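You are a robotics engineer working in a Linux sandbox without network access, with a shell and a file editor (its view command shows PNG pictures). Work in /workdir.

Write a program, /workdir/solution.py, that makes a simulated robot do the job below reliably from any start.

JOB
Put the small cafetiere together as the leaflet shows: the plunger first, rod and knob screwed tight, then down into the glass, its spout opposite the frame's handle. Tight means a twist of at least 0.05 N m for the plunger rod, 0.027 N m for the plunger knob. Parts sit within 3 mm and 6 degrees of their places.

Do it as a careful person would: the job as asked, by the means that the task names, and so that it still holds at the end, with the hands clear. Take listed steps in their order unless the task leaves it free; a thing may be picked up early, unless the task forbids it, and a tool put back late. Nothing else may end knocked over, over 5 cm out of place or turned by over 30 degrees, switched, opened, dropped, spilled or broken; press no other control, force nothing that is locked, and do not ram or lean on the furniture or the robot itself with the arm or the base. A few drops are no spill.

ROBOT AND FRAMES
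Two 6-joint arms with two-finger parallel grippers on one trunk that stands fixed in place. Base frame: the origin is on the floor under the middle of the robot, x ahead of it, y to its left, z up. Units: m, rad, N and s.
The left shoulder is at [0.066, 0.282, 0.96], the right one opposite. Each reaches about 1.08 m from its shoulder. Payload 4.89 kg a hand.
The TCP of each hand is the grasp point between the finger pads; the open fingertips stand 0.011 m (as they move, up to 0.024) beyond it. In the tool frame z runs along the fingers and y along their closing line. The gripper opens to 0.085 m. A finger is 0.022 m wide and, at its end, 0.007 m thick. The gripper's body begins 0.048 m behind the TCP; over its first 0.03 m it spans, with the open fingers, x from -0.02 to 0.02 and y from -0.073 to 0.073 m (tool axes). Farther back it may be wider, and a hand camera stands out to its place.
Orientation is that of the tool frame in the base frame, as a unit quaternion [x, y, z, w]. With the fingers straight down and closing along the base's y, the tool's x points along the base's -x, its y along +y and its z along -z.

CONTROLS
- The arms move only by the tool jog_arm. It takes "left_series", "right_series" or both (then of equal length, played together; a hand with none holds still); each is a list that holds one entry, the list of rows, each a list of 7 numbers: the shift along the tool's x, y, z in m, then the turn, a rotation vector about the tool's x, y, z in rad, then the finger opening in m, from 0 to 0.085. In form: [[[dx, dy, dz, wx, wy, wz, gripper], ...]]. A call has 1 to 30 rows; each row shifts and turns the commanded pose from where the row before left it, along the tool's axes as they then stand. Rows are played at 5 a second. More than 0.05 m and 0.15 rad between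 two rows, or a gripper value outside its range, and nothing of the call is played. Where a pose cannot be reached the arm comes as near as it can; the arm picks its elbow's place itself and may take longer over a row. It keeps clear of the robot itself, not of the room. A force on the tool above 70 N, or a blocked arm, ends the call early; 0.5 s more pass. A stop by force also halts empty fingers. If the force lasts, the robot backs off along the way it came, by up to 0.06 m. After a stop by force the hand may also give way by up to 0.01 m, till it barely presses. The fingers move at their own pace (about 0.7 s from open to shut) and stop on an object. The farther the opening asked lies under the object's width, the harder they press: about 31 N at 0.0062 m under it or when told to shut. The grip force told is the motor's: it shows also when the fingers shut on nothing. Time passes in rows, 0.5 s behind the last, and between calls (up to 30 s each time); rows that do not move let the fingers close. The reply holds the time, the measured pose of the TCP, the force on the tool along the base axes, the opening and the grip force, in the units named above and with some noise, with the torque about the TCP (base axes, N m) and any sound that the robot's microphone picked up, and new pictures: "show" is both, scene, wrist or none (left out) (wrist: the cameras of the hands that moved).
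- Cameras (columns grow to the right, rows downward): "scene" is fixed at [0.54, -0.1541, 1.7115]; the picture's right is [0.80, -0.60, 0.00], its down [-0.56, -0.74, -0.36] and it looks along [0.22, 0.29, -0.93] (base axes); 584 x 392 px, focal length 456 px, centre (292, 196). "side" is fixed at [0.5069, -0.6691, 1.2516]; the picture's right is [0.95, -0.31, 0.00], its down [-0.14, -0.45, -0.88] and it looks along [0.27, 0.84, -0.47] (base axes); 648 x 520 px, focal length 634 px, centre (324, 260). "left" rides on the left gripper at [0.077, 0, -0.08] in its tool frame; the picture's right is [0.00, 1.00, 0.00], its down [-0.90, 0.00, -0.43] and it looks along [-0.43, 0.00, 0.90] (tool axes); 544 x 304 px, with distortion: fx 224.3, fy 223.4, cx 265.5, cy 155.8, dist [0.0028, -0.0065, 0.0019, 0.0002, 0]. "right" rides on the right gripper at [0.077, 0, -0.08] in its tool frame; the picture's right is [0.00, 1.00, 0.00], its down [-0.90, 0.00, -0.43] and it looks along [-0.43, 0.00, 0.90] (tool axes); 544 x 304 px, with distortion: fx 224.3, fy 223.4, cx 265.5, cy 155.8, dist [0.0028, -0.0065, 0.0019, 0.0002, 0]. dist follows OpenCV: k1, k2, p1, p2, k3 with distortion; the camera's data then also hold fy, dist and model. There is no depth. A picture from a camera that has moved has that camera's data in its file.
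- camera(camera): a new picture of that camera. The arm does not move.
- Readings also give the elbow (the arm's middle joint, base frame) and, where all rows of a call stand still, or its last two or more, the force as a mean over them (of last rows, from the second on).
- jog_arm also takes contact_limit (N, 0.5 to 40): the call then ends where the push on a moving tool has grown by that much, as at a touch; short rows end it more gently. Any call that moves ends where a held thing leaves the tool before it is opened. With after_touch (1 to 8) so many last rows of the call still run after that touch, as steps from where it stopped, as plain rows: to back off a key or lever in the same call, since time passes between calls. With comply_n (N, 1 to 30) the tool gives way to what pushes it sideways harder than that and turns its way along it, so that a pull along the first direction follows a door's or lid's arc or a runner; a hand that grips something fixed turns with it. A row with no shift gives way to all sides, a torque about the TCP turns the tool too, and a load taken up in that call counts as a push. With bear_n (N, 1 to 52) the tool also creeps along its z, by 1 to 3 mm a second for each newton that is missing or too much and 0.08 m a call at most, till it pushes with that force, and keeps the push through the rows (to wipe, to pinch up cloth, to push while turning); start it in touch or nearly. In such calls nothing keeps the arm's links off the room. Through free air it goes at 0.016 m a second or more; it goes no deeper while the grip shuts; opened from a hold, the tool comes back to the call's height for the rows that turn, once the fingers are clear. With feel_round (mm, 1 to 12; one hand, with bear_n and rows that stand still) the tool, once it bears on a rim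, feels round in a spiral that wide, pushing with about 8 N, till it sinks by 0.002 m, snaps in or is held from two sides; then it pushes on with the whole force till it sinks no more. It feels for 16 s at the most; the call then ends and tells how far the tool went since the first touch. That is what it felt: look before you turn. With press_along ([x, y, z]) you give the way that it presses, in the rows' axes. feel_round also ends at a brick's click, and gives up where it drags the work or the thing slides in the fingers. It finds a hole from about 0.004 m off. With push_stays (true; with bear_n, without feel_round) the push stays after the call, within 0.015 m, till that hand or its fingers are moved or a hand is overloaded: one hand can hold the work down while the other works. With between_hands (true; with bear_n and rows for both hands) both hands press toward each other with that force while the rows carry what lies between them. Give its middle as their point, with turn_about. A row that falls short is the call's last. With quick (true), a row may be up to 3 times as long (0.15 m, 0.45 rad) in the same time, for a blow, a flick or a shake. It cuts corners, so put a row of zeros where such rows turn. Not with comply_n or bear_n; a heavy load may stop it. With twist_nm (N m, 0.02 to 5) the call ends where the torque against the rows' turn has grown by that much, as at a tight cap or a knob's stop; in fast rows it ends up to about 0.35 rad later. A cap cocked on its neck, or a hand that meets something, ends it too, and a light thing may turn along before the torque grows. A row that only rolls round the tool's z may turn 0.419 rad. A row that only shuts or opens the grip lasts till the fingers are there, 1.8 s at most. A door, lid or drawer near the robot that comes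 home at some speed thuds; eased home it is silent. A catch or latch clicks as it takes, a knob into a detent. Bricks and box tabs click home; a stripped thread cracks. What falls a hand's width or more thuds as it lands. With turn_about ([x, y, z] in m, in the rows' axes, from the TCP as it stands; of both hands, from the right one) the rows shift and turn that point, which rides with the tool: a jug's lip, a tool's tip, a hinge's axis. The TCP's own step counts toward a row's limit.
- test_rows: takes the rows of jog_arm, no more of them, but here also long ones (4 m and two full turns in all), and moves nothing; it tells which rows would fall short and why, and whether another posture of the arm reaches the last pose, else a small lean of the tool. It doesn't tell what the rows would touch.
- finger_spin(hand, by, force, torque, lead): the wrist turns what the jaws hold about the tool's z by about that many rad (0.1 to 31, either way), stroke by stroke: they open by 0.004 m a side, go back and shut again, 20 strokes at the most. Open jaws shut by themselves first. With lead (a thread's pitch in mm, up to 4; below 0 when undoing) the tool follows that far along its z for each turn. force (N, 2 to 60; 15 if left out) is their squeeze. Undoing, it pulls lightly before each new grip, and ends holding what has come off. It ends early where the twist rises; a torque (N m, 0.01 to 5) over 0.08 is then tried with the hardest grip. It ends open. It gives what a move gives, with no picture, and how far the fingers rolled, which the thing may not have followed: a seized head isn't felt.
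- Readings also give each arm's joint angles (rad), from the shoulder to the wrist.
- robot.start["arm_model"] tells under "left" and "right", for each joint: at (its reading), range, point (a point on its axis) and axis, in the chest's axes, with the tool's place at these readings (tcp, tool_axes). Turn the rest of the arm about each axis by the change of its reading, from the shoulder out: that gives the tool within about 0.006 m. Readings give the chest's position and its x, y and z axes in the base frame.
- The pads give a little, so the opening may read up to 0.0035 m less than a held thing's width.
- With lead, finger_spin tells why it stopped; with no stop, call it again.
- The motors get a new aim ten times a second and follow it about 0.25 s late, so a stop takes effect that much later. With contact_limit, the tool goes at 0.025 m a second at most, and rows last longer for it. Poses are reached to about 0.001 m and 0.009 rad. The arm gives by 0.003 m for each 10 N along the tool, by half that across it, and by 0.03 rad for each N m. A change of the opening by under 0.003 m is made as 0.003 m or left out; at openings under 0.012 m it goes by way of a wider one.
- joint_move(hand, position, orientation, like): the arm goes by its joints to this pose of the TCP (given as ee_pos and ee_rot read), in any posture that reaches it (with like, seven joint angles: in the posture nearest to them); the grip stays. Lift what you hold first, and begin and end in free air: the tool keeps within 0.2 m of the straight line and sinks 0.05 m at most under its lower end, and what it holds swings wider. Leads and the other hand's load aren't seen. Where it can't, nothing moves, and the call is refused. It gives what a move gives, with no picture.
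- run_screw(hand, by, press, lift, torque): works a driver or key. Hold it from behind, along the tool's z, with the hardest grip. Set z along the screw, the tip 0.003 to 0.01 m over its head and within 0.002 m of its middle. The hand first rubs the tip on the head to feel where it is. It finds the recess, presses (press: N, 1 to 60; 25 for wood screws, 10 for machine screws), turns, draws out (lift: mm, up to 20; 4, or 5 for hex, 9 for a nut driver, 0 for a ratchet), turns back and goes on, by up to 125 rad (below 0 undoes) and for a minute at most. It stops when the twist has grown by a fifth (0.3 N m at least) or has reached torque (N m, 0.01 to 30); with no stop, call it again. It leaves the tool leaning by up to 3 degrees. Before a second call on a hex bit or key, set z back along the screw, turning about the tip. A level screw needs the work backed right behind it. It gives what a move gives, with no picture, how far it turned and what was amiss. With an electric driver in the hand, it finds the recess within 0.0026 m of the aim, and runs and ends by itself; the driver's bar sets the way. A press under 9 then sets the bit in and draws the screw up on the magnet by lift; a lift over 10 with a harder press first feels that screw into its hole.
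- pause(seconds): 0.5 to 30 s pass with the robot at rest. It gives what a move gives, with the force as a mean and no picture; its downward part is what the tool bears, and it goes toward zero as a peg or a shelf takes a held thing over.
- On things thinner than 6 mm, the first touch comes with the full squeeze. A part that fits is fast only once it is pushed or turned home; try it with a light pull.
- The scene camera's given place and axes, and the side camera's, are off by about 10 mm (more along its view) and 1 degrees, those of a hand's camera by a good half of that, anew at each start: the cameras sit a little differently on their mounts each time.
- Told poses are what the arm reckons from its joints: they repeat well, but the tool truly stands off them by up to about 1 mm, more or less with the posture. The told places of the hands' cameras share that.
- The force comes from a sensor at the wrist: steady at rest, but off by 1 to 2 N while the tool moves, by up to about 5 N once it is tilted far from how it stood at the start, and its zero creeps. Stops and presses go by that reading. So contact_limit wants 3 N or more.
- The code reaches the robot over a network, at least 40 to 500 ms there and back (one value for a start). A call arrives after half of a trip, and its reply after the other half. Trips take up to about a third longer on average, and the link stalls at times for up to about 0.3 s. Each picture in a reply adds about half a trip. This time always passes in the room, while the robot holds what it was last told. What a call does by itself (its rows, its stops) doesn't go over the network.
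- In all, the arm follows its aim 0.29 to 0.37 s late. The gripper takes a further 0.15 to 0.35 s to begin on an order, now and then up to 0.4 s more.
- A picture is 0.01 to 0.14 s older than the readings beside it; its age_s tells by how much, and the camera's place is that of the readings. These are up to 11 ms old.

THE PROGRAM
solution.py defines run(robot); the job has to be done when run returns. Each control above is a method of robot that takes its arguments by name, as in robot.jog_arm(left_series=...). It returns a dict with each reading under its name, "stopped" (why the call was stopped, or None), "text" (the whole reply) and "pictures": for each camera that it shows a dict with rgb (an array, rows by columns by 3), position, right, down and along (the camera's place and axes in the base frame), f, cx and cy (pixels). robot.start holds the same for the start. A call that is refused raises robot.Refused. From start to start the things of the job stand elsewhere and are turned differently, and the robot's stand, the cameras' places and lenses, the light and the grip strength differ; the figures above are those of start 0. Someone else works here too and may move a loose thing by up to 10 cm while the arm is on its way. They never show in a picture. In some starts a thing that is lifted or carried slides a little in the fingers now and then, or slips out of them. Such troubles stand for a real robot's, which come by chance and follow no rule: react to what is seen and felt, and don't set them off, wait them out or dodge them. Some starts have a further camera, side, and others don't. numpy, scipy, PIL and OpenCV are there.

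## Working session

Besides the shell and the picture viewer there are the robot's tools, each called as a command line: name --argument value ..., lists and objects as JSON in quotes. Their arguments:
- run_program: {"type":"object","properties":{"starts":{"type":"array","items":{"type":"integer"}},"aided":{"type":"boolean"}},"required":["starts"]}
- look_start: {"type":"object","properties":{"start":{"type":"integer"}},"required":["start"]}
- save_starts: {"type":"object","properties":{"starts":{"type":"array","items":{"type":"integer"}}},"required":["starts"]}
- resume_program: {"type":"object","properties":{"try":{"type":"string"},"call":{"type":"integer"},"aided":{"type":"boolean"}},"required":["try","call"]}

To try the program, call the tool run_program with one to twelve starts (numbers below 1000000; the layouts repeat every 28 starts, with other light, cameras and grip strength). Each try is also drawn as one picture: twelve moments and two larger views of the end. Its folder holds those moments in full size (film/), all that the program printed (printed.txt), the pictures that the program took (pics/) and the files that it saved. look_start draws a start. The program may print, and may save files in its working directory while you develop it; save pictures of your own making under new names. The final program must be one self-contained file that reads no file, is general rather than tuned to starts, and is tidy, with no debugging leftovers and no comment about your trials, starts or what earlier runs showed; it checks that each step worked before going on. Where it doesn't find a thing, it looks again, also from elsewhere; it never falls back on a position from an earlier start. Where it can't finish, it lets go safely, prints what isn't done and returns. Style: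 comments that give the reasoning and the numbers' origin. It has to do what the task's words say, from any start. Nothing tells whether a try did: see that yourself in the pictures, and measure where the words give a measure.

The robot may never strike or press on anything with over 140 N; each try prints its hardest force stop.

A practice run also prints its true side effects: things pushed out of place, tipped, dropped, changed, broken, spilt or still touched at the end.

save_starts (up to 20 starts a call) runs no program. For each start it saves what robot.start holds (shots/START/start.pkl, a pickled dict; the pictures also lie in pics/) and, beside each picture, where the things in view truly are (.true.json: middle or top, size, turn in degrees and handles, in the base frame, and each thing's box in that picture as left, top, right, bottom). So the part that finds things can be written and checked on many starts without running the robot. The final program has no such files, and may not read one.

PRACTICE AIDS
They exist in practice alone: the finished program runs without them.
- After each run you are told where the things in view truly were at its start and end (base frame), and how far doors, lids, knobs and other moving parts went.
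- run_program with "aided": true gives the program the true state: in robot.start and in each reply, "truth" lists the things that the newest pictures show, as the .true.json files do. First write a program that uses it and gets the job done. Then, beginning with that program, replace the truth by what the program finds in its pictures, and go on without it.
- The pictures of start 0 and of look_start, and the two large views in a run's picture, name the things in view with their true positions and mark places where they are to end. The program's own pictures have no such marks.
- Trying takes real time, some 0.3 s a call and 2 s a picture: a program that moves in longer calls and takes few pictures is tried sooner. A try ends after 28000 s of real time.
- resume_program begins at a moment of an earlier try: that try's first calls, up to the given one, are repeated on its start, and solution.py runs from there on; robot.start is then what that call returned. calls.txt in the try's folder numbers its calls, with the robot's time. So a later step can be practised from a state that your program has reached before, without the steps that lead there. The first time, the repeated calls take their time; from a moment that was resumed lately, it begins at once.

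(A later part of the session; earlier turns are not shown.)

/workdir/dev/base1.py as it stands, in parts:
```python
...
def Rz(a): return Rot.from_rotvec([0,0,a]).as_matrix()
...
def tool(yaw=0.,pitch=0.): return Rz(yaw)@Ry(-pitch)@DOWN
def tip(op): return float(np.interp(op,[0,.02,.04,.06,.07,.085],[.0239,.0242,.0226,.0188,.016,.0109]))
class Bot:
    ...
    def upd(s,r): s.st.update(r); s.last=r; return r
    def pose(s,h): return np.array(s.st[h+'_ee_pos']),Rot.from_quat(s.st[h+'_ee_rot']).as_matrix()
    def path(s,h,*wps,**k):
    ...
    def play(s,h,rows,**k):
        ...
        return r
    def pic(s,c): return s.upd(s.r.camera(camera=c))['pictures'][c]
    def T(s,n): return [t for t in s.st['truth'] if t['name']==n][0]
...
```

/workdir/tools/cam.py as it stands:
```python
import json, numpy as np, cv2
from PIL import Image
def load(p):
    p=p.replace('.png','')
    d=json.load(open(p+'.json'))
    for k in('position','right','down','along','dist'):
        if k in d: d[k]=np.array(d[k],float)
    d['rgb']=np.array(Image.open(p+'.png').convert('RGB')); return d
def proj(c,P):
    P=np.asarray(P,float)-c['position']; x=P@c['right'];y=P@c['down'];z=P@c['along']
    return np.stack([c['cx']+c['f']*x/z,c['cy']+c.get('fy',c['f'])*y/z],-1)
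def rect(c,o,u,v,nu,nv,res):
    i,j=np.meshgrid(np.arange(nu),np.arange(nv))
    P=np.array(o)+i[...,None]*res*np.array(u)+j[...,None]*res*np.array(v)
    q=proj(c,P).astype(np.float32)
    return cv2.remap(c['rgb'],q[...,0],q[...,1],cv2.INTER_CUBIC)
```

resume_program --try "runs/006_start7" --call 71 --aided true

```text
start 7: the program ran to its end; ended at 234 s after 48 calls; force stops 0; side effects: press spiral is still touched; press rod is still touched; picture: runs/011_start7/film.png
truly, at the start (base frame, m): cafetiere frame middle [0.832, 0.212, 0.785], turned -69.0 degrees; cafetiere glass middle [0.786, 0.407, 0.805], turned 44.0 degrees; cross plate middle [0.686, 0.099, 0.753], turned -105.0 degrees; fine filter middle [0.793, -0.108, 0.769], turned 60.0 degrees; coarse filter middle [0.751, -0.179, 0.769], turned 60.0 degrees; spiral plate middle [0.835, -0.038, 0.771], turned 60.0 degrees; lid strainer middle [0.634, -0.014, 0.752], turned 88.0 degrees; domed lid middle [0.648, -0.186, 0.752], turned -89.0 degrees; plunger rod middle [0.819, -0.222, 0.818], turned 60.0 degrees; plunger knob middle [0.691, 0.264, 0.751], turned 63.0 degrees; ring burr middle [0.72, -0.39, 0.752], turned 90.0 degrees; grounds drawer middle [0.721, -0.49, 0.76], turned -90.0 degrees
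truly, at the end (base frame, m): cafetiere frame middle [0.832, 0.212, 0.785], turned -69.0 degrees; cafetiere glass middle [0.786, 0.407, 0.805], turned 44.0 degrees; cross plate middle [0.694, 0.102, 0.753], turned -95.0 degrees; fine filter middle [0.694, 0.102, 0.747], turned 70.0 degrees; coarse filter middle [0.694, 0.102, 0.75], turned 61.0 degrees; spiral plate middle [0.694, 0.102, 0.755], turned 70.0 degrees; lid strainer middle [0.634, -0.014, 0.752], turned 88.0 degrees; domed lid middle [0.648, -0.186, 0.752], turned -89.0 degrees; plunger rod middle [0.694, 0.102, 0.832], turned 70.0 degrees; plunger knob middle [0.691, 0.264, 0.751], turned 63.0 degrees; drying rack middle [0.825, -0.128, 0.758], turned -120.0 degrees
6  plate -106 [0.688, 0.099] rod-plate 76 rodz 0.835
fwd z 0.8849 q7 2.901 F [0.2, 0.6, 8.3] T 0.02 op 0.0056  plate -107 [0.688, 0.099] rod-plate 105 rodz 0.835
fwd z 0.8833 q7 2.894 F [-1.6, -0.1, 7.0] T 0.01 op 0.006  plate -107 [0.688, 0.099] rod-plate 133 rodz 0.834
fwd z 0.8819 q7 2.897 F [-1.2, -0.7, 6.9] T 0.04 op 0.006  plate -108 [0.688, 0.099] rod-plate 163 rodz 0.833
fwd z 0.8805 q7 2.897 F [-1.1, -0.5, 9.8] T 0.04 op 0.006  plate -108 [0.688, 0.099] rod-plate 193 rodz 0.832
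fwd z 0.8801 q7 -2.491 F [0.2, -1.1, 0.2] T 0.02 op 0.006 STOP plate -96 [0.688, 0.099] rod-plate 167 rodz 0.832
push z 0.8798 q7 -2.908 F [-1.7, -1.4, 9.0] T 0.02 op 0.006  plate -95 [0.689, 0.099] rod-plate 166 rodz 0.832
undo z 0.8796 q7 -3.06 F [0.8, -1.5, 9.4] T 0.0 op 0.0056  plate -94 [0.689, 0.1] rod-plate 166 rodz 0.832
lim 0.02 z 0.8796 q7 -3.054 F [0.4, 0.3, 0.8] T 0.0 op 0.0056 STOP plate -94 [0.689, 0.1] rod-plate 166 rodz 0.832
lim 0.03 z 0.8798 q7 -3.047 F [0.3, -0.2, 1.2] T -0.01 op 0.006 STOP plate -92 [0.689, 0.1] rod-plate 166 rodz 0.832
lim 0.04 z 0.8797 q7 -3.037 F [-0.3, 0.2, 0.5] T 0.0 op 0.006 STOP plate -92 [0.689, 0.101] rod-plate 166 rodz 0.832
lim 0.05 z 0.8796 q7 -3.03 F [-0.1, -0.1, 1.0] T 0.02 op 0.006 STOP plate -92 [0.69, 0.101] rod-plate 166 rodz 0.832
lim 0.06 z 0.8795 q7 -2.998 F [-0.3, 0.0, 1.0] T 0.01 op 0.006 STOP plate -93 [0.69, 0.101] rod-plate 166 rodz 0.832
fast z 0.8778 q7 -1.403 F [0.3, -0.4, 8.1] T 0.02 op 0.006  plate -107 [0.693, 0.101] rod-plate 166 rodz 0.833
socket z 0.7853 q7 0.164 F [0.7, -1.4, 0.1] T 0.19 op 0.0127  plate -107 [0.693, 0.101] rod-plate 165 rodz 0.832
push z 0.7849 q7 0.162 F [-0.8, -3.2, 17.1] T 0.17 op 0.0127  plate -107 [0.693, 0.101] rod-plate 165 rodz 0.832
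undo z 0.7839 q7 -0.298 F [0.7, -0.6, 15.9] T -0.01 op 0.0127  plate -94 [0.694, 0.102] rod-plate 165 rodz 0.832
lim 0.03 from 0.01 z 0.7839 q7 -0.293 F [0.7, -1.9, 0.5] T 0.12 op 0.0127 STOP plate -94 [0.694, 0.102] rod-plate 165 rodz 0.832
lim 0.05 from 0.15 z 0.7838 q7 -0.297 F [1.1, -2.1, 0.8] T 0.17 op 0.0127 STOP plate -94 [0.694, 0.102] rod-plate 165 rodz 0.832
lim 0.07 from 0.24 z 0.7837 q7 -0.297 F [0.8, -1.7, 0.6] T 0.13 op 0.0127 STOP plate -94 [0.694, 0.102] rod-plate 165 rodz 0.832
lim 0.09 from 0.19 z 0.7837 q7 -0.286 F [1.0, -2.0, 0.2] T 0.14 op 0.0127 STOP plate -95 [0.694, 0.102] rod-plate 166 rodz 0.832
lim 0.11 from 0.2 z 0.7836 q7 -0.283 F [0.5, -1.9, 1.2] T 0.11 op 0.0127 STOP plate -95 [0.694, 0.102] rod-plate 165 rodz 0.832
```

```bash
cd /workdir; sed -n 1,20p runs/011_start7/calls.txt | tr '\n' ';'; cat > dev/e9.py <<'E'
def run(robot):
    b=Bot(robot); h='right'; b.op[h]=0.0; b.pic('side')
    def rel():
        y=[b.T(n)['yaw'] for n in('cross plate','plunger rod')]
        return f"plate {y[0]:.0f} {b.T('cross plate')['centre'][:2]} r-p {(y[1]-y[0])%360:.0f}"
    def rep(tag):
        r=b.last; R=b.pose(h)[1]; print(tag,'z',r[h+'_ee_pos'][2],'yaw',round(np.degrees(np.arctan2(-R[0,1],R[1,1]))),'F',r[h+'_contact_force'],'T',r[h+'_wrist_torque'][2],'g',r[h+'_grasp_force'],'STOP' if r['stopped'] else '',rel())
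    def back(wide,to=-2.9,shut=0):
        a=b.st[h+'_joint angles'][6]-to; n=int(np.ceil(abs(a)/0.41)); d=b.cmd[h][0][2]-b.pose(h)[0][2]
        b.play(h,[[0,0,d,0,0,0,b.op[h]],[0,0,0,0,0,0,wide]]+[[0,0,0,0,0,-a/n,wide]]*n+[[0,0,0,0,0,0,shut]])
    rep('0')
    for push in(0.004,0.006):
        back(0.013,-1.0); b.play(h,[[0,0,push,0,0,0,0],[0]*7]); rep('push')
        r=b.upd(robot.finger_spin(hand=h,by=1.0,force=60,torque=0.15)); rep('spin'); print('   ',r['stopped'],[l for l in r['text'].split('\n') if ':' not in l or not l.startswith(('left','right','chest','time'))])
        b.cmd[h]=b.pose(h); b.op[h]=0.014
    back(0.03,0.9,0.03)
    c=np.array([*b.T('plunger rod')['centre'][:2],0.763]); yaw=0.9; p=0.7; R=tool(yaw,p)
    corner=np.array([0.011,0,tip(.012)])
    b.path(h,(b.cmd[h][0]+[0,0,0.06],),(c+[0,0,0.16]-R@corner,R),(c+[0,0,0.03]-R@corner,R))
    b.path(h,(c-Rz(yaw)@[0.003,0,0]-R@corner,R,0.01),0.0); rep('socket'); b.pic(h); b.pic('side')
    for k in range(4):
        f=b.st[h+'_contact_force'][2]
        if f>7.5: break
        b.path(h,(b.cmd[h][0]-[0,0,(8.5-f)/4000],),'still'); rep('push')
    for d in(-.15,)*4+(.15,)*4+(-.3,)*2:
        P,Rc=b.cmd[h]; b.path(h,(c+Rz(d/2)@(P-c),Rz(d/2)@Rc),(c+Rz(d)@(P-c),Rz(d)@Rc)); rep(f'{d}')
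    b.pic('side')
E
cat dev/base1.py dev/e9.py > solution.py
```

```text
1 2.5 s jog_arm;2 4.0 s jog_arm;3 4.3 s camera;4 5.7 s jog_arm;5 6.0 s camera;6 8.7 s jog_arm;7 10.1 s jog_arm;8 10.4 s camera;9 12.7 s jog_arm;10 13.0 s camera;11 14.3 s jog_arm;12 14.6 s camera;13 16.9 s jog_arm;14 17.2 s camera;15 18.6 s jog_arm;16 22.6 s jog_arm;17 24.2 s jog_arm;18 25.4 s jog_arm;19 25.7 s camera;20 27.4 s jog_arm;
```

```bash
cd /workdir; sed -n '70,92p' runs/011_start7/calls.txt | tr '\n' ';'
```

```text
70 89.8 s camera;71 90.2 s camera;72 90.7 s camera;73 93.1 s jog_arm;74 99.0 s jog_arm;75 103.3 s jog_arm;76 107.5 s jog_arm;77 112.1 s jog_arm;78 116.8 s jog_arm;79 122.2 s jog_arm;80 128.2 s jog_arm;81 132.7 s jog_arm;82 138.5 s jog_arm;83 143.5 s jog_arm;84 149.1 s jog_arm;85 154.8 s jog_arm;86 160.6 s jog_arm;87 164.8 s jog_arm;88 170.7 s jog_arm;89 172.3 s jog_arm;90 175.2 s jog_arm;91 177.4 s jog_arm;92 178.8 s jog_arm;
```

resume_program --try "runs/011_start7" --call 90 --aided true

```text
start 7: the program crashed; ended at 176 s after 1 calls; force stops 0; side effects: press rod is still touched; picture: runs/012_start7/film.png
truly, at the start (base frame, m): cafetiere frame middle [0.832, 0.212, 0.785], turned -69.0 degrees; cafetiere glass middle [0.786, 0.407, 0.805], turned 44.0 degrees; cross plate middle [0.686, 0.099, 0.753], turned -105.0 degrees; fine filter middle [0.793, -0.108, 0.769], turned 60.0 degrees; coarse filter middle [0.751, -0.179, 0.769], turned 60.0 degrees; spiral plate middle [0.835, -0.038, 0.771], turned 60.0 degrees; lid strainer middle [0.634, -0.014, 0.752], turned 88.0 degrees; domed lid middle [0.648, -0.186, 0.752], turned -89.0 degrees; plunger rod middle [0.819, -0.222, 0.818], turned 60.0 degrees; plunger knob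 middle [0.691, 0.264, 0.751], turned 63.0 degrees; ring burr middle [0.72, -0.39, 0.752], turned 90.0 degrees; grounds drawer middle [0.721, -0.49, 0.76], turned -90.0 degrees
truly, at the end (base frame, m): cafetiere frame middle [0.832, 0.212, 0.785], turned -69.0 degrees; cafetiere glass middle [0.786, 0.407, 0.805], turned 44.0 degrees; cross plate middle [0.688, 0.099, 0.753], turned -95.0 degrees; fine filter middle [0.688, 0.099, 0.747], turned 70.0 degrees; coarse filter middle [0.688, 0.099, 0.75], turned 61.0 degrees; spiral plate middle [0.688, 0.099, 0.755], turned 70.0 degrees; lid strainer middle [0.634, -0.014, 0.752], turned 88.0 degrees; domed lid middle [0.648, -0.186, 0.752], turned -89.0 degrees; plunger rod middle [0.688, 0.099, 0.832], turned 71.0 degrees; plunger knob middle [0.691, 0.264, 0.751], turned 63.0 degrees; drying rack middle [0.825, -0.128, 0.758], turned -120.0 degrees
Traceback (most recent call last):
  File "solution.py", line 52, in run
    rep('0')
    ~~~^^^^^
  File "solution.py", line 48, in rep
    r=b.last; R=b.pose(h)[1]; print(tag,'z',r[h+'_ee_pos'][2],'yaw',round(np.degrees(np.arctan2(-R[0,1],R[1,1]))),'F',r[h+'_contact_force'],'T',r[h+'_wrist_torque'][2],'g',r[h+'_grasp_force'],'STOP' if r['stopped'] else '',rel())
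                                            ~^^^^^^^^^^^^^
KeyError: 'right_ee_pos'
```

```bash
cd /workdir; sed -i 's/r=b.last; R=b.pose/r=b.st; R=b.pose/' dev/e9.py; cat dev/base1.py dev/e9.py > solution.py
```

```text
(no output)
```

resume_program --try "runs/011_start7" --call 90 --aided true

```text
start 7: the program ran to its end; ended at 230 s after 27 calls; force stops 0; side effects: press rod is still touched; picture: runs/013_start7/film.png
truly, at the start (base frame, m): cafetiere frame middle [0.832, 0.212, 0.785], turned -69.0 degrees; cafetiere glass middle [0.786, 0.407, 0.805], turned 44.0 degrees; cross plate middle [0.686, 0.099, 0.753], turned -105.0 degrees; fine filter middle [0.793, -0.108, 0.769], turned 60.0 degrees; coarse filter middle [0.751, -0.179, 0.769], turned 60.0 degrees; spiral plate middle [0.835, -0.038, 0.771], turned 60.0 degrees; lid strainer middle [0.634, -0.014, 0.752], turned 88.0 degrees; domed lid middle [0.648, -0.186, 0.752], turned -89.0 degrees; plunger rod middle [0.819, -0.222, 0.818], turned 60.0 degrees; plunger knob middle [0.691, 0.264, 0.751], turned 63.0 degrees; ring burr middle [0.72, -0.39, 0.752], turned 90.0 degrees; grounds drawer middle [0.721, -0.49, 0.76], turned -90.0 degrees
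truly, at the end (base frame, m): cafetiere frame middle [0.832, 0.212, 0.785], turned -69.0 degrees; cafetiere glass middle [0.786, 0.407, 0.805], turned 44.0 degrees; cross plate middle [0.687, 0.099, 0.753], turned 105.0 degrees; fine filter middle [0.688, 0.099, 0.747], turned -90.0 degrees; coarse filter middle [0.688, 0.099, 0.75], turned -99.0 degrees; spiral plate middle [0.688, 0.099, 0.755], turned -90.0 degrees; lid strainer middle [0.634, -0.014, 0.752], turned 88.0 degrees; domed lid middle [0.648, -0.186, 0.752], turned -89.0 degrees; plunger rod middle [0.688, 0.099, 0.832], turned -93.0 degrees; plunger knob middle [0.691, 0.264, 0.751], turned 63.0 degrees; drying rack middle [0.825, -0.128, 0.758], turned -120.0 degrees
0 z 0.8799 yaw -163 F [-0.3, -0.3, 0.0] T 0.01 g 35.2  plate -95 [0.688, 0.099] r-p 166
push z 0.8798 yaw 88 F [-0.5, -0.5, 7.1] T 0.02 g 35.4  plate -95 [0.688, 0.099] r-p 166
spin z 0.8799 yaw 30 F [0.3, -0.2, -0.3] T 0.03 g 0.0  plate -152 [0.688, 0.099] r-p 166
    None ['fingers rolled: 0.995', 'strokes: 1']
push z 0.8798 yaw 88 F [-1.5, -1.0, 10.5] T 0.03 g 35.5  plate -152 [0.688, 0.099] r-p 166
spin z 0.8798 yaw 30 F [-0.4, -0.1, -0.3] T 0.04 g 0.0  plate 150 [0.687, 0.099] r-p 167
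    None ['fingers rolled: 0.995', 'strokes: 1']
socket z 0.788 yaw 52 F [0.8, -0.9, -0.3] T 0.13 g 37.1  plate 150 [0.687, 0.099] r-p 166
push z 0.7879 yaw 51 F [0.1, -1.2, 2.8] T 0.13 g 36.5  plate 150 [0.687, 0.099] r-p 166
push z 0.7879 yaw 51 F [-0.2, -1.2, 5.0] T 0.13 g 36.6  plate 150 [0.687, 0.099] r-p 166
push z 0.7879 yaw 51 F [-0.6, -1.5, 7.0] T 0.13 g 36.7  plate 150 [0.687, 0.099] r-p 166
push z 0.7878 yaw 51 F [0.9, -2.8, 8.5] T 0.14 g 36.8  plate 150 [0.687, 0.1] r-p 166
-0.15 z 0.788 yaw 43 F [2.0, -1.1, 7.2] T 0.26 g 36.4  plate 144 [0.688, 0.1] r-p 164
-0.15 z 0.788 yaw 35 F [1.7, -1.4, 7.4] T 0.19 g 37.2  plate 136 [0.687, 0.1] r-p 163
-0.15 z 0.7879 yaw 26 F [0.6, -1.7, 8.1] T 0.24 g 37.0  plate 128 [0.687, 0.1] r-p 163
-0.15 z 0.7881 yaw 17 F [2.1, -1.3, 8.5] T 0.22 g 37.0  plate 121 [0.687, 0.1] r-p 162
0.15 z 0.7875 yaw 26 F [0.4, -2.0, 6.7] T 0.12 g 36.3  plate 121 [0.687, 0.1] r-p 162
0.15 z 0.7874 yaw 34 F [1.0, -2.0, 6.2] T 0.1 g 37.4  plate 123 [0.687, 0.1] r-p 162
0.15 z 0.7874 yaw 43 F [-0.5, -2.1, 5.9] T 0.12 g 36.7  plate 131 [0.687, 0.1] r-p 162
0.15 z 0.7873 yaw 52 F [0.1, -0.9, 6.8] T 0.16 g 36.6  plate 139 [0.687, 0.1] r-p 162
-0.3 z 0.7875 yaw 34 F [1.5, -0.7, 5.8] T 0.23 g 36.7  plate 122 [0.687, 0.1] r-p 162
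-0.3 z 0.7874 yaw 17 F [2.5, -0.2, 6.3] T 0.14 g 37.6  plate 105 [0.688, 0.1] r-p 162
```

```bash
cd /workdir
python - <<'E'
import pickle,numpy as np,sys
sys.path.insert(0,'tools')
d=pickle.load(open('runs/009_start5/v0139.pkl','rb'))
for h in('left',):
    print({k:v for k,v in d['pictures'][h].items() if k!='rgb'}); print({k:v for k,v in d.items() if k.startswith(h)})
from cam import *
from PIL import Image
ims=[]
for s in range(28):
    c=load(f'shots/{s}/pics/000_scene'); im=rect(c,[1.4,0.95,.74],[0,-1,0],[-1,0,0],310,190,0.005).copy()
    for y in(0.5,0.6,0.7,0.8): cv2.line(im,(int((0.95-y)/.005),0),(int((0.95-y)/.005),190),(255,255,0) if y==0.6 else (0,255,255),1) if y in(0.6,0.8) else 0
    cv2.putText(im,str(s),(3,12),0,.4,(255,255,0)); ims.append(im)
ims+= [im*0]*2
Image.fromarray(np.vstack([np.hstack(ims[i:i+6]) for i in range(0,30,6)])).save('view/a.png')
E
```

```text
{'position': array([0.7393, 0.1756, 1.0189]), 'right': array([-0.9631,  0.2692,  0.0027]), 'down': array([0.2439, 0.868 , 0.4326]), 'along': array([ 0.1141,  0.4173, -0.9015]), 'f': 224.3, 'cx': 265.5, 'cy': 155.8, 'fy': 223.4, 'dist': array([ 0.0028, -0.0065,  0.0019,  0.0002,  0.    ]), 'model': 'radial', 'age_s': 0.045}
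{'left_ee_pos': [0.7603, 0.2496, 0.9401], 'left_ee_rot': [-0.605, 0.796, 0.002, 0.0], 'left_contact_force': [0.0, 0.3, 0.3], 'left_wrist_torque': [-0.03, 0.01, 0.0], 'left_opening': 0.06, 'left_grasp_force': 0.2, 'left_joint angles': [0.052, 0.597, 0.0, 1.311, 1.904, 1.574, 1.351], 'left_elbow': [0.298, 0.4001, 1.312], "left joints allow a turn about the tool's z of": [4.363, -1.571]}
```

View /workdir/view/a.png

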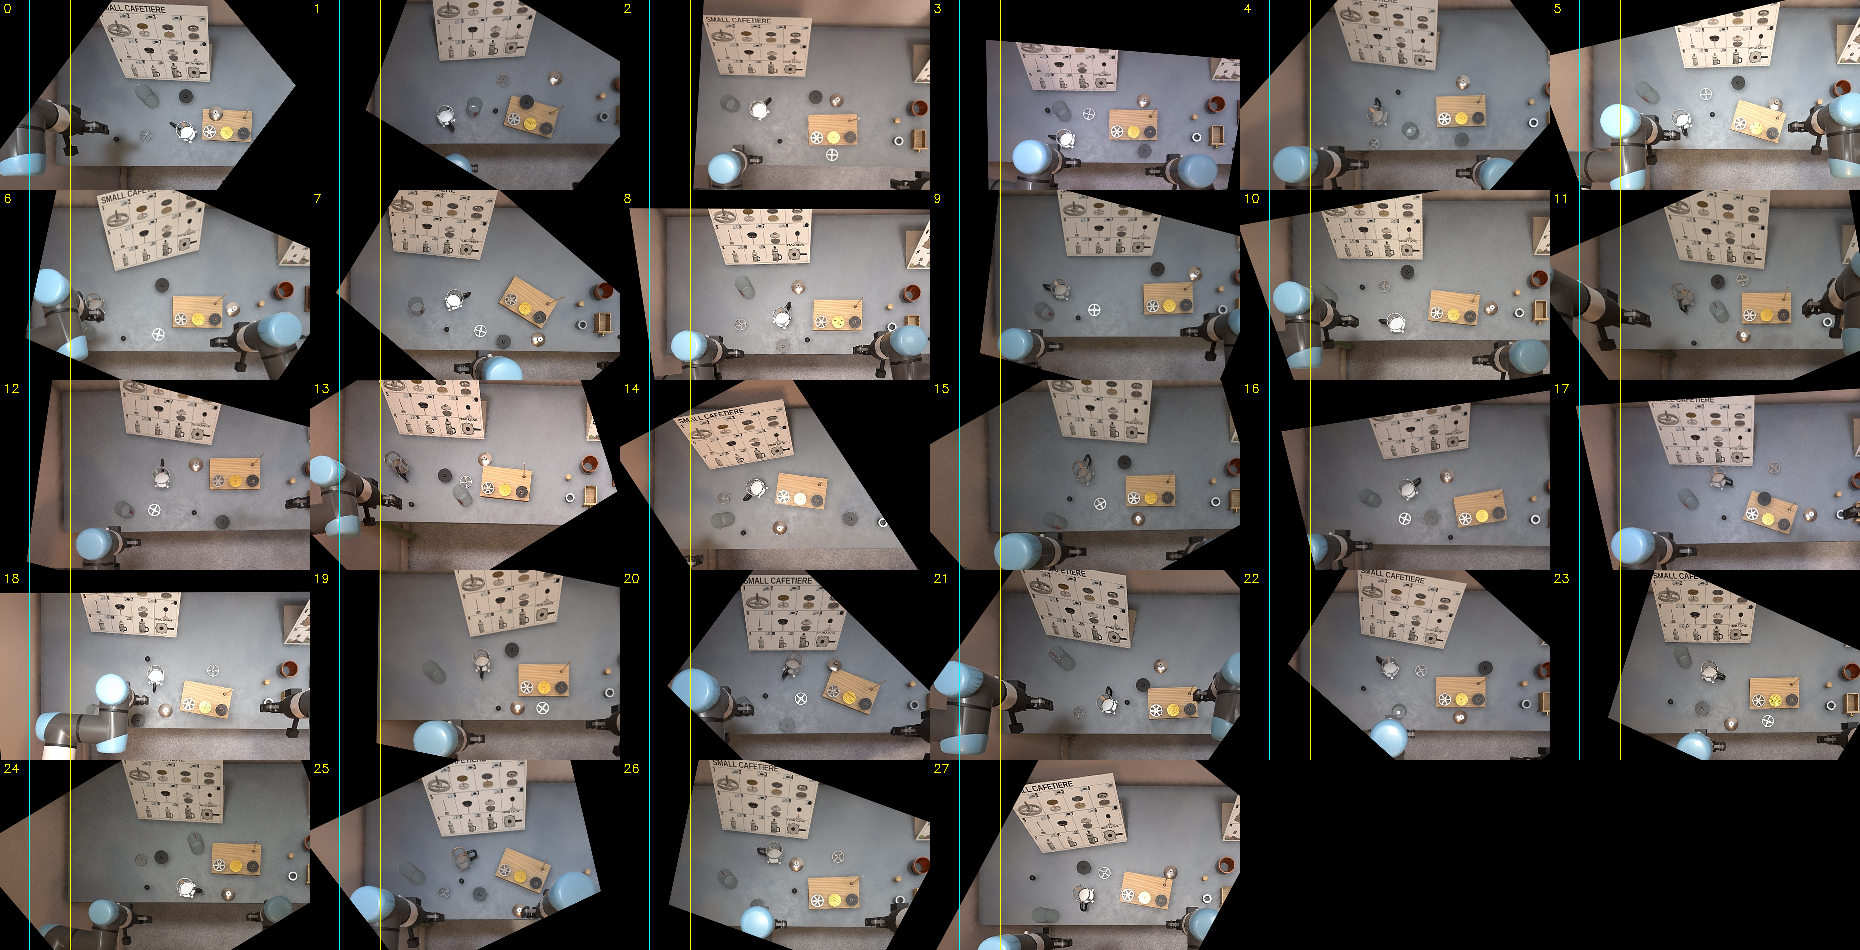

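```bash
mkdir -p /workdir/src; cd /workdir; cat > src/a_geometry.py <<'E'
"""Put the small cafetiere together as its leaflet shows.

The leaflet's order: cross plate, fine filter, coarse filter, spiral plate, rod
(screwed tight), lid strainer, domed lid, knob (screwed tight); the plunger down
into the glass; the glass into the frame, its spout opposite the handle.

Only the two hand cameras are used. Every part is a solid of revolution, so one
routine finds them all: it draws the part's outline into the pictures and slides
it onto the edges there. Lengths are in m, angles in rad, forces in N.
"""
import itertools

import cv2
import numpy as np
from scipy import ndimage
from scipy.spatial.transform import Rotation

UP = np.array([0.0, 0.0, 1.0])
TABLE = 0.740                  # height of the bench top
BOARD = TABLE + 0.018          # the drying rack's board
PEGS = TABLE + 0.028           # underside of a disc on one of the rack's pegs


class Trouble(Exception):
    """A step did not work; the text says what was seen or felt."""


def turn(vector):
    return Rotation.from_rotvec(vector).as_matrix()


def rotvec(matrix):
    return Rotation.from_matrix(matrix).as_rotvec()


def wrap(angle):
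    return (angle + np.pi) % (2 * np.pi) - np.pi


def unit(vector):
    return vector / np.linalg.norm(vector, axis=-1, keepdims=True)


def tipped(axis):
    """The shortest rotation that takes the vertical to this axis."""
    side = np.cross(UP, axis)
    return turn(side / max(np.linalg.norm(side), 1e-9) * np.arccos(np.clip(axis[2], -1, 1)))


def level(point, z):
    return np.array([point[0], point[1], z])


def apart(a, b):
    """Distance between two points as seen from above."""
    return float(np.hypot(a[0] - b[0], a[1] - b[1]))


# ---------------------------------------------------------------- the parts

class Shape:
    """A solid of revolution, given in mm as measured in close-up pictures.

    profile: (radius, height) from the foot to the top. rings: further circles
    that show from above. hollow: one sees through it, so nothing is hidden.
    """

    def __init__(self, profile, rings=(), hollow=False):
        self.profile = np.array([(0, profile[0][1]), *profile, (0, profile[-1][1])]) / 1000
        self.rings = np.array(rings).reshape(-1, 2) / 1000
        self.hollow = hollow
        self.radius, self.height = self.profile.max(axis=0)

    def outline(self, eye, step):
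        """Points and tangents of the edges that show from eye (all in the part's frame)."""
        far, bearing = np.hypot(eye[0], eye[1]), np.arctan2(eye[1], eye[0])
        points, tangents = [], []

        def circle(r, z):
            a = np.linspace(0, 2 * np.pi, max(12, int(2 * np.pi * r / step)), endpoint=False)
            c, s = np.cos(a + bearing), np.sin(a + bearing)
            return np.cos(a), np.c_[r * c, r * s, z + 0 * a], np.c_[-s, c, 0 * a]

        for before, (r, z), after in zip(self.profile, self.profile[1:], self.profile[2:]):
            low, high = unit((r, z) - before), unit(after - (r, z))
            if low[0] * high[1] - low[1] * high[0] < 0:
                continue                                  # a hollow corner shows no clear edge
            cos, p, t = circle(r, z)
            faces = [d[1] * (far * cos - r) - d[0] * (eye[2] - z) > 0 for d in (low, high)]
            sharp = low @ high < 0.6
            keep = (faces[0] ^ faces[1]) | (sharp & (faces[0] | self.hollow))
            points.append(p[keep]), tangents.append(t[keep])
        for r, z in self.rings:
            _, p, t = circle(r, z)
            points.append(p), tangents.append(t)
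        # Where the line of sight grazes a cylinder or cone, its side shows as a straight edge.
        for (r0, z0), (r1, z1) in zip(self.profile, self.profile[1:]):
            count = int(np.hypot(r1 - r0, z1 - z0) / step)
            cos = (r0 + (r1 - r0) * (eye[2] - z0) / (z1 - z0)) / max(far, 1e-6) if z1 > z0 else 2
            if count and abs(cos) < 1:
                for a in bearing + np.arccos(cos) * np.array([1, -1]):
                    ends = np.array([[r * np.cos(a), r * np.sin(a), z] for r, z in ((r0, z0), (r1, z1))])
                    along = ends[1] - ends[0]
                    points.append(ends[0] + (np.arange(count)[:, None] + 0.5) / count * along)
                    tangents.append(np.tile(unit(along), (count, 1)))
        points, tangents = np.vstack(points), np.vstack(tangents)
        if self.hollow:
            return points, tangents
        rays = points[:, None] + unit(eye - points)[:, None] * np.geomspace(0.001, 0.06, 14)[:, None]
        wall = np.interp(rays[..., 2], self.profile[:, 1], self.profile[:, 0], left=0, right=0)
        seen = (np.hypot(rays[..., 0], rays[..., 1]) > wall - 0.0004).all(axis=1)
        return points[seen], tangents[seen]

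    def skin(self):
        """Points on the surface, for clearance checks and for masking it in a picture."""
        length = np.r_[0, np.cumsum(np.linalg.norm(np.diff(self.profile, axis=0), axis=1))]
        at = np.union1d(length, np.arange(0, length[-1], 0.01))
        r, z = (np.interp(at, length, column)[:, None] for column in self.profile.T)
        a = np.linspace(0, 2 * np.pi, 20, endpoint=False)
        return np.stack([r * np.cos(a), r * np.sin(a), z + 0 * a], -1).reshape(-1, 3)


CROSS, FINE, COARSE, SPIRAL = "cross plate", "fine filter", "coarse filter", "spiral plate"
ROD, STRAINER, DOME, KNOB = "plunger rod", "lid strainer", "domed lid", "plunger knob"
GLASS, FRAME = "cafetiere glass", "cafetiere frame"
SHAPES = {
    CROSS: Shape([(29.5, 0), (29.5, 6), (2.5, 6), (2.5, 27)], rings=[(26, 6)]),
    FINE: Shape([(29.5, 0), (29.5, 3)]),
    COARSE: Shape([(29.5, 0), (29.5, 3)]),
    SPIRAL: Shape([(29.5, 0), (29.5, 6)], rings=[(26, 6)]),
    ROD: Shape([(6.5, 0), (6.5, 17), (3, 17), (3, 137), (2.2, 137), (2.2, 149)]),
    STRAINER: Shape([(29.3, 0), (29.3, 14), (34.5, 14), (34.5, 16.5), (9.7, 16.5), (9.7, 25)], rings=[(3.5, 25)]),
    DOME: Shape([(35.5, 0), (35.5, 1.5), (12, 14), (12, 23)], rings=[(3.5, 23)]),
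    KNOB: Shape([(8, 0), (12.5, 6), (12.5, 15), (9, 21), (4, 23)]),
    GLASS: Shape([(32.5, 0), (32.5, 130)], hollow=True),
    FRAME: Shape([(38, 78), (38, 90)], rings=[(35, 90)], hollow=True),
}


class Thing:
    """A part and where it is: the middle of its underside, its axis, and for
    the glass and the frame the bearing of spout or handle."""

    def __init__(self, name, foot, axis=UP, bearing=None, shape=None):
        self.name, self.shape = name, shape or SHAPES[name]
        self.foot, self.axis, self.bearing = np.array(foot, float), np.array(axis, float), bearing
        self.support = 0.0     # share of its outline that was found in the pictures

    def moved(self, foot, axis=None):
        return Thing(self.name, foot, self.axis if axis is None else axis, self.bearing, self.shape)

    def world(self, points):
        return self.foot + np.asarray(points) @ tipped(self.axis).T


# ---------------------------------------------------------------- the gripper

def fingertip(opening):
    """How far the fingertips stand beyond the TCP; the linkage draws them back as they open."""
    return float(np.interp(opening, [0, .02, .04, .06, .07, .085], [.0239, .0242, .0226, .0188, .016, .0109]))


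def gripper_blocks(opening):
    """The hand as tapering blocks, each by its 8 corners in the tool frame; the fingers come first.
    The sizes are the robot's data, completed from pictures of the hand."""
    gap, tip = opening / 2, fingertip(opening)
    knuckle = np.interp(opening, [0, 0.06, 0.085], [0.063, 0.072, 0.078])

    def block(*ends):
        return np.array([[[(x, y, z) for y in ys] for x in xs] for z, xs, ys in ends])

    pad, wide = (-0.011, 0.011), (-0.02, 0.02)
    finger = [block((tip, pad, (gap, gap + 0.007)), (tip - 0.006, pad, (gap, gap + 0.007))),
              block((tip - 0.006, pad, (gap, gap + 0.014)), (tip - 0.038, pad, (gap, gap + 0.015))),
              block((tip - 0.038, (-0.018, 0.018), (gap, gap + 0.026)), (-0.055, wide, (0.012, knuckle)))]
    boxes = [(-0.048, -0.055, wide, (-0.04, 0.04)), (-0.055, -0.095, wide, (-knuckle, knuckle)),
             (-0.095, -0.19, (-0.038, 0.038), (-0.038, 0.038)),
             (-0.085, -0.125, (0.04, 0.10), (-0.015, 0.015)),           # camera and its bracket
             (-0.085, -0.125, (-0.058, -0.032), (-0.018, 0.018))]       # box on the other side
    return (finger + [b * (1, -1, 1) for b in finger]
            + [block((z0, xs, ys), (z1, xs, ys)) for z0, z1, xs, ys in boxes])
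E
cat > src/b_vision.py <<'E'


# ---------------------------------------------------------------- pictures

class View:
    """One picture of a hand camera. mount is that camera's error (shift and turn along
    its own axes); all its views share the array, so a calibration corrects them all."""

    def __init__(self, picture, mount, tcp, tool, opening):
        self.told_eye = np.array(picture["position"])
        self.told_axes = np.array([picture[k] for k in ("right", "down", "along")]).T
        self.mount, self.tcp, self.tool, self.opening = mount, tcp, tool, opening
        self.focal = np.array([picture["f"], picture["fy"]])
        self.centre = np.array([picture["cx"], picture["cy"]])
        self.dist = picture["dist"]
        self.rgb = cv2.GaussianBlur(picture["rgb"].astype(np.float32), (0, 0), 0.6)
        self.gx, self.gy = (cv2.Scharr(self.rgb, cv2.CV_32F, *d, scale=1 / 32) for d in ((1, 0), (0, 1)))
        self.slope = np.sqrt((self.gx ** 2 + self.gy ** 2).mean(axis=2))
        self.noise = max(float(np.median(self.slope)), 0.4)   # most of a picture is plain bench
        self.aim()

    def aim(self):
        """Place the camera by the present calibration and mask the fingers."""
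        self.eye = self.told_eye + self.told_axes @ self.mount[:3]
        self.axes = self.told_axes @ turn(self.mount[3:])
        self.free = np.zeros(self.slope.shape, np.float32)
        self.free[3:-3, 3:-3] = 1
        for block in gripper_blocks(self.opening)[:6]:
            self.hide(self.tcp + block.reshape(-1, 3) @ self.tool.T)

    def hide(self, points):
        hull = cv2.convexHull(np.round(self.project(points)).clip(-4000, 4000).astype(np.int32))
        cv2.fillConvexPoly(self.free, hull, 0)
        cv2.polylines(self.free, [hull], True, 0, 6)

    def project(self, points):
        p = (points - self.eye) @ self.axes
        depth = np.maximum(p[..., 2], 1e-3)
        x, y = (p[..., 0] / depth).clip(-3, 3), (p[..., 1] / depth).clip(-3, 3)
        k1, k2, p1, p2, k3 = self.dist
        r2 = np.minimum(x * x + y * y, 2.5)              # the lens model holds only within the picture
        radial = 1 + r2 * (k1 + r2 * (k2 + r2 * k3))
        bent = np.stack([x * radial + 2 * p1 * x * y + p2 * (r2 + 2 * x * x),
                         y * radial + 2 * p2 * x * y + p1 * (r2 + 2 * y * y)], -1)
        return bent * self.focal + self.centre

    @staticmethod
    def sample(image, pixels):
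        """Values of an image at pixels (any array of them), zero outside."""
        grid = (pixels[None] if pixels.ndim == 2 else pixels).astype(np.float32)
        values = cv2.remap(image, grid[..., 0], grid[..., 1], cv2.INTER_LINEAR)
        return values[0] if pixels.ndim == 2 else values

    def colours(self, points):
        """Colours at points in the room, NaN where the picture does not show them."""
        pixels = self.project(points)
        return np.where(self.sample(self.free, pixels)[..., None] > 0.99, self.sample(self.rgb, pixels), np.nan)

    def outline(self, thing):
        """The thing's edge points that this picture shows: room points, pixels and
        edge normals, and the share of the whole outline that they make up."""
        axes = tipped(thing.axis)
        eye = (self.eye - thing.foot) @ axes
        pixel = np.linalg.norm(eye - UP * thing.shape.height / 2) / self.focal[0]
        points, tangents = thing.shape.outline(eye, max(2.5 * pixel, 0.002))
        points = thing.foot + points @ axes.T
        pixels = self.project(points)
        ahead = self.project(points + 2e-4 * tangents @ axes.T) - pixels + 1e-9
        shown = self.sample(self.free, pixels) > 0.99
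        return points[shown], pixels[shown], unit(ahead[shown])[:, ::-1] * (1, -1), shown.mean()

    def edge_strength(self, pixels, normals):
        """0 to 1: is there an edge with this normal? A faint edge counts like a bright
        one, or the glass and the grey metal would lose against every highlight."""
        gx, gy = self.sample(self.gx, pixels), self.sample(self.gy, pixels)
        nx, ny = normals[..., :1], normals[..., 1:]
        across = np.sqrt(((gx * nx + gy * ny) ** 2).mean(axis=-1))
        along = np.sqrt(((gy * nx - gx * ny) ** 2).mean(axis=-1))
        clear = np.maximum(across - 1.5 * along - self.noise, 0)
        return clear / (clear + 1.5 * self.noise), across

    def edges(self, thing, reach):
        """Match the outline to the edges within reach (pixels). Gives the room points, how their
        pixels move across the edge as they move, the distances to the edges and their weights."""
        points, pixels, normals, _ = self.outline(thing)
        if len(points) < 8:
            return np.zeros((0, 3)), np.zeros((0, 3)), np.zeros(0), np.zeros(0)
        steps = np.arange(-reach - 1, reach + 1.1, 0.5)
        strength, slope = self.edge_strength(pixels[:, None] + steps[:, None] * normals[:, None], normals[:, None])
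        left, middle, right = slope[:, :-2], slope[:, 1:-1], slope[:, 2:]
        merit = ((middle > left) & (middle >= right)) * strength[:, 1:-1]
        best = np.arange(len(points)), (merit * np.exp(-(steps[1:-1] / reach) ** 2)).argmax(axis=1)
        bend = np.minimum(left[best] - 2 * middle[best] + right[best], -1e-6)
        offsets = steps[1:-1][best[1]] + (0.25 * (left[best] - right[best]) / bend).clip(-0.5, 0.5)
        rates = np.stack([((self.project(points + d) - pixels) * normals).sum(axis=1) / 1e-4
                          for d in 1e-4 * np.eye(3)], axis=1)
        return points, rates, offsets, merit[best]


def twist_rates(points, rates, pivot):
    """How edge pixels move with a shift and with a turn about the pivot."""
    return np.hstack([rates, np.cross(points - pivot, rates)])


def trust(offsets, weights, reach):
    """Least-squares weights that let stray edges fade out; a good edge lies within about 0.4 pixel."""
    return weights / (1 + (offsets / (0.2 * reach + 0.1)) ** 2) ** 2 / 0.4 ** 2


def fit(thing, views, rise=0.0, lean=0.0, reaches=(4, 3, 2, 1.5, 1.5)):
    """Slide a thing's outline onto the edges of the views. rise and lean are how far its
    height and its axis may be off the given ones (0: they are known)."""
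    thing, off = thing.moved(thing.foot), np.zeros(5)
    prior = np.diag(1 / np.array([0.01, 0.01, max(rise, 1e-6), max(lean, 1e-6), max(lean, 1e-6)]) ** 2)
    for reach in reaches:
        points, rates, offsets, weights = map(np.concatenate, zip(*(v.edges(thing, reach) for v in views)))
        if len(points) < 8:
            return thing
        rates = twist_rates(points, rates, thing.foot)[:, :5]
        weighted = rates.T * trust(offsets, weights, reach)
        step = np.linalg.solve(weighted @ rates + prior, weighted @ offsets - prior @ off)
        off += step
        thing.foot, thing.axis = thing.foot + step[:3], turn([*step[3:], 0]) @ thing.axis
    thing.support = float(np.mean(weights * np.exp(-((offsets - rates @ step) / 0.9) ** 2)))
    return thing


def search(thing, views, spread):
    """The place within spread of the thing, at its height, where most of its outline lies on edges."""
    pixel = min(np.linalg.norm(v.eye - thing.foot) / v.focal[0] for v in views)
    line = np.arange(-spread, spread + 1e-6, max(1.3 * pixel, spread / 25))
    shifts = np.array([(x, y, 0) for x in line for y in line if np.hypot(x, y) <= spread] or [(0, 0, 0)])
    score, count = np.zeros(len(shifts)), 1
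    for view in views:
        points, _, normals, _ = view.outline(thing)
        if len(points):
            points, normals = (a[::1 + len(points) // 120] for a in (points, normals))
            score += view.edge_strength(view.project(points + shifts[:, None]), normals[None])[0].sum(axis=1)
            count += len(points)
    return thing.moved(thing.foot + shifts[np.argmax(score / count)])


def calibrate(views, things):
    """Find the error of one camera's mount from things that stand at known heights: only the
    true mount makes views from different places and headings agree on where they are."""
    mount, things = views[0].mount, [t.moved(t.foot) for t in things]
    size = 6 + 2 * len(things)
    # The robot's data put a hand camera about 6 mm and 0.6 degrees off.
    prior = np.diag(1 / np.r_[[0.005] * 3, [0.01] * 3, [0.02] * (size - 6)] ** 2)
    for reach in (6, 5, 4, 3, 2, 2, 1.5, 1.5):
        normal, pull = prior.copy(), -prior @ np.r_[mount, np.zeros(size - 6)]
        for (i, thing), view in itertools.product(enumerate(things), views):
            points, rates, offsets, weights = view.edges(thing, reach)
            twist, full = twist_rates(points, rates, view.eye), np.zeros((len(points), size))
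            full[:, :6] = -np.hstack([twist[:, :3] @ view.told_axes, twist[:, 3:] @ view.told_axes])
            full[:, 6 + 2 * i:8 + 2 * i] = rates[:, :2]
            weighted = full.T * trust(offsets, weights, reach)
            normal += weighted @ full
            pull += weighted @ offsets
        step = np.linalg.solve(normal, pull)
        mount += step[:6]
        for thing, shift in zip(things, step[6:].reshape(-1, 2)):
            thing.foot[:2] += shift
        for view in views:
            view.aim()
E
cat > tools/off.py <<'E'
"""offline helpers: load the sources and saved replies"""
import glob,pickle,sys,time
import numpy as np
from PIL import Image
for f in sorted(glob.glob('/workdir/src/[a-y]_*.py')): exec(compile(open(f).read(),f,'exec'))
np.set_printoptions(precision=2,suppress=True,linewidth=200)
def mkview(d,h,mount):
    return View(d['pictures'][h],mount,np.array(d[h+'_ee_pos']),Rotation.from_quat(d[h+'_ee_rot']).as_matrix(),d[h+'_opening'])
def truth_thing(t):
    c=np.array(t['centre'],float)
    if t['name']==FRAME: c[:2]-=0.023*np.array([np.cos(np.radians(t['yaw'])),np.sin(np.radians(t['yaw']))])*FRAMEOFF
    return Thing(t['name'],[c[0],c[1],t['foot_top_z'][0]])
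FRAMEOFF=0
def crop(v,t,half=0.05,size=260,draw=True):
    c=v.project(t.world([0,0,t.shape.profile[:,1].mean()])); d=(t.foot-v.eye)@v.axes[:,2]; r=max(half,t.shape.height*.5)/d*224*1.15
    s=size/(2*r); M=np.array([[s,0,size/2-s*c[0]],[0,s,size/2-s*c[1]]])
    g=(255*(v.rgb/255)**.75)*(0.6+0.4*v.free[...,None])
    im=cv2.warpAffine(g,M,(size,size),flags=cv2.INTER_CUBIC).clip(0,255).astype(np.uint8)
    if draw:
        for p in v.outline(t)[1]:
            q=(M[:,:2]@p+M[:,2]); cv2.circle(im,(int(q[0]*8),int(q[1]*8)),6,(255,0,255),-1,cv2.LINE_AA,3)
    return im
def sheet(ims,cols,out='/workdir/view/a.png'):
    ims=list(ims); ims+= [ims[0]*0]*(-len(ims)%cols)
    Image.fromarray(np.vstack([np.hstack(ims[i:i+cols]) for i in range(0,len(ims),cols)])).save(out)
E
cat > dev/t1.py <<'E'
exec(open('/workdir/tools/off.py').read())
ims=[]
for s in(5,13,24):
    D=[pickle.load(open(f,'rb')) for f in sorted(glob.glob(f'runs/009_start{s}/v*.pkl'))]
    T={}
    for d in D: T.update({t['name']:t for t in d['truth']})
    things=[truth_thing(T[n]) for n in SHAPES if T[n]['tilt']<2]
    for h in('left','right'):
        m=np.zeros(6); V=[mkview(d,h,m) for d in D]; t0=time.time()
        use=[fit(search(t,V,0.012),V) for t in things if t.name not in(GLASS,ROD)]; use=[t for t in use if t.support>.2]
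        calibrate(V,use); print(s,h,m*1e3,round(time.time()-t0,1))
        out=[]
        for t in things:
            f=fit(search(t,V,0.012),V); out.append(f'{t.name[-6:]} {(f.foot-t.foot)[:2]*1e3} {f.support:.2f}')
        print('   ',' | '.join(out))
        if s==5 and h=='left':
            for v in V:
                im=(v.rgb*(0.5+0.5*v.free[...,None])+(1-v.free[...,None])*[60,0,0]).astype(np.uint8)
                for t in things:
                    for p in v.outline(fit(search(t,V,.012),V))[1]: im[int(round(p[1])),int(round(p[0]))]=(255,0,255)
                ims.append(im)
sheet(ims,3)
E
python dev/t1.py
```

```text
5 left [ 1.01  0.55 -1.52  5.64 -2.3  -1.4 ] 0.6
     plate [3.01 1.41] 0.48 | filter [2.1  0.67] 0.53 | filter [2.2  0.41] 0.65 |  plate [2.42 0.44] 0.46 | er rod [1.67 4.05] 0.39 | rainer [1.64 1.63] 0.43 | r knob [2.6  1.27] 0.54 |  glass [ 0.07 -0.08] 0.25 |  frame [11.35  2.76] 0.11
5 right [-2.34  0.14 -1.52  0.5  -4.14  1.32] 0.6
     plate [2.67 2.46] 0.47 | filter [1.33 0.09] 0.71 | filter [1.05 0.55] 0.68 |  plate [1.63 1.5 ] 0.46 | er rod [1.75 1.46] 0.42 | rainer [2.31 0.86] 0.42 | r knob [2.32 1.44] 0.79 |  glass [4.64 3.8 ] 0.28 |  frame [2.8  8.31] 0.06
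13 left [-2.02  4.31  0.43  7.6   4.56  4.67] 0.7
     plate [-3.16  0.29] 0.56 | filter [-1.99  1.66] 0.42 | filter [-3.26  1.3 ] 0.68 |  plate [-3.47 -0.2 ] 0.49 | er rod [-6.29  4.91] 0.56 | rainer [-4.11 -1.77] 0.33 | ed lid [-2.96 -0.39] 0.39 | r knob [-3.4  -0.78] 0.61 |  glass [-3.34 -1.22] 0.35 |  frame [10.82  6.28] 0.23
13 right [ 3.57 -2.72 -1.79 -1.37 -5.45 -0.3 ] 0.6
     plate [ 2.82 -0.43] 0.39 | filter [ 2.48 -1.47] 0.54 | filter [ 2.2  -1.29] 0.57 |  plate [ 3.78 -1.28] 0.40 | er rod [ 0.84 -1.34] 0.36 | rainer [-0.71 -5.24] 0.24 | ed lid [ 4.29 -0.42] 0.33 | r knob [ 4.16 -2.46] 0.55 |  glass [3.6  0.81] 0.25 |  frame [ 6.31 -4.91] 0.03
24 left [-4.15  1.25 -6.4  -8.07 14.25  3.79] 0.5
     plate [-4.06 -1.97] 0.34 | filter [-6.09  7.67] 0.36 | filter [-8.76  8.72] 0.56 |  plate [-5.1   2.52] 0.32 | er rod [ 1.63 -7.88] 0.41 | rainer [-4.92 -2.58] 0.34 | ed lid [-3.25  5.67] 0.48 | r knob [-2.5  -2.37] 0.30 |  glass [-5.    0.63] 0.29 |  frame [ 1.03 11.23] 0.20
24 right [-0.71  2.11 -3.79 -3.97  3.21  7.69] 0.7
     plate [-1.42 -3.75] 0.45 | filter [-0.37 -1.62] 0.57 | filter [ 0.1  -1.61] 0.69 |  plate [ 0.1  -1.95] 0.43 | er rod [-0.36 -1.88] 0.40 | rainer [-2.46 -4.48] 0.34 | ed lid [ 0.25 -1.94] 0.50 | r knob [-0.29 -3.04] 0.71 |  glass [ 0.71 -1.34] 0.32 |  frame [ 3.65 11.08] 0.16
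```

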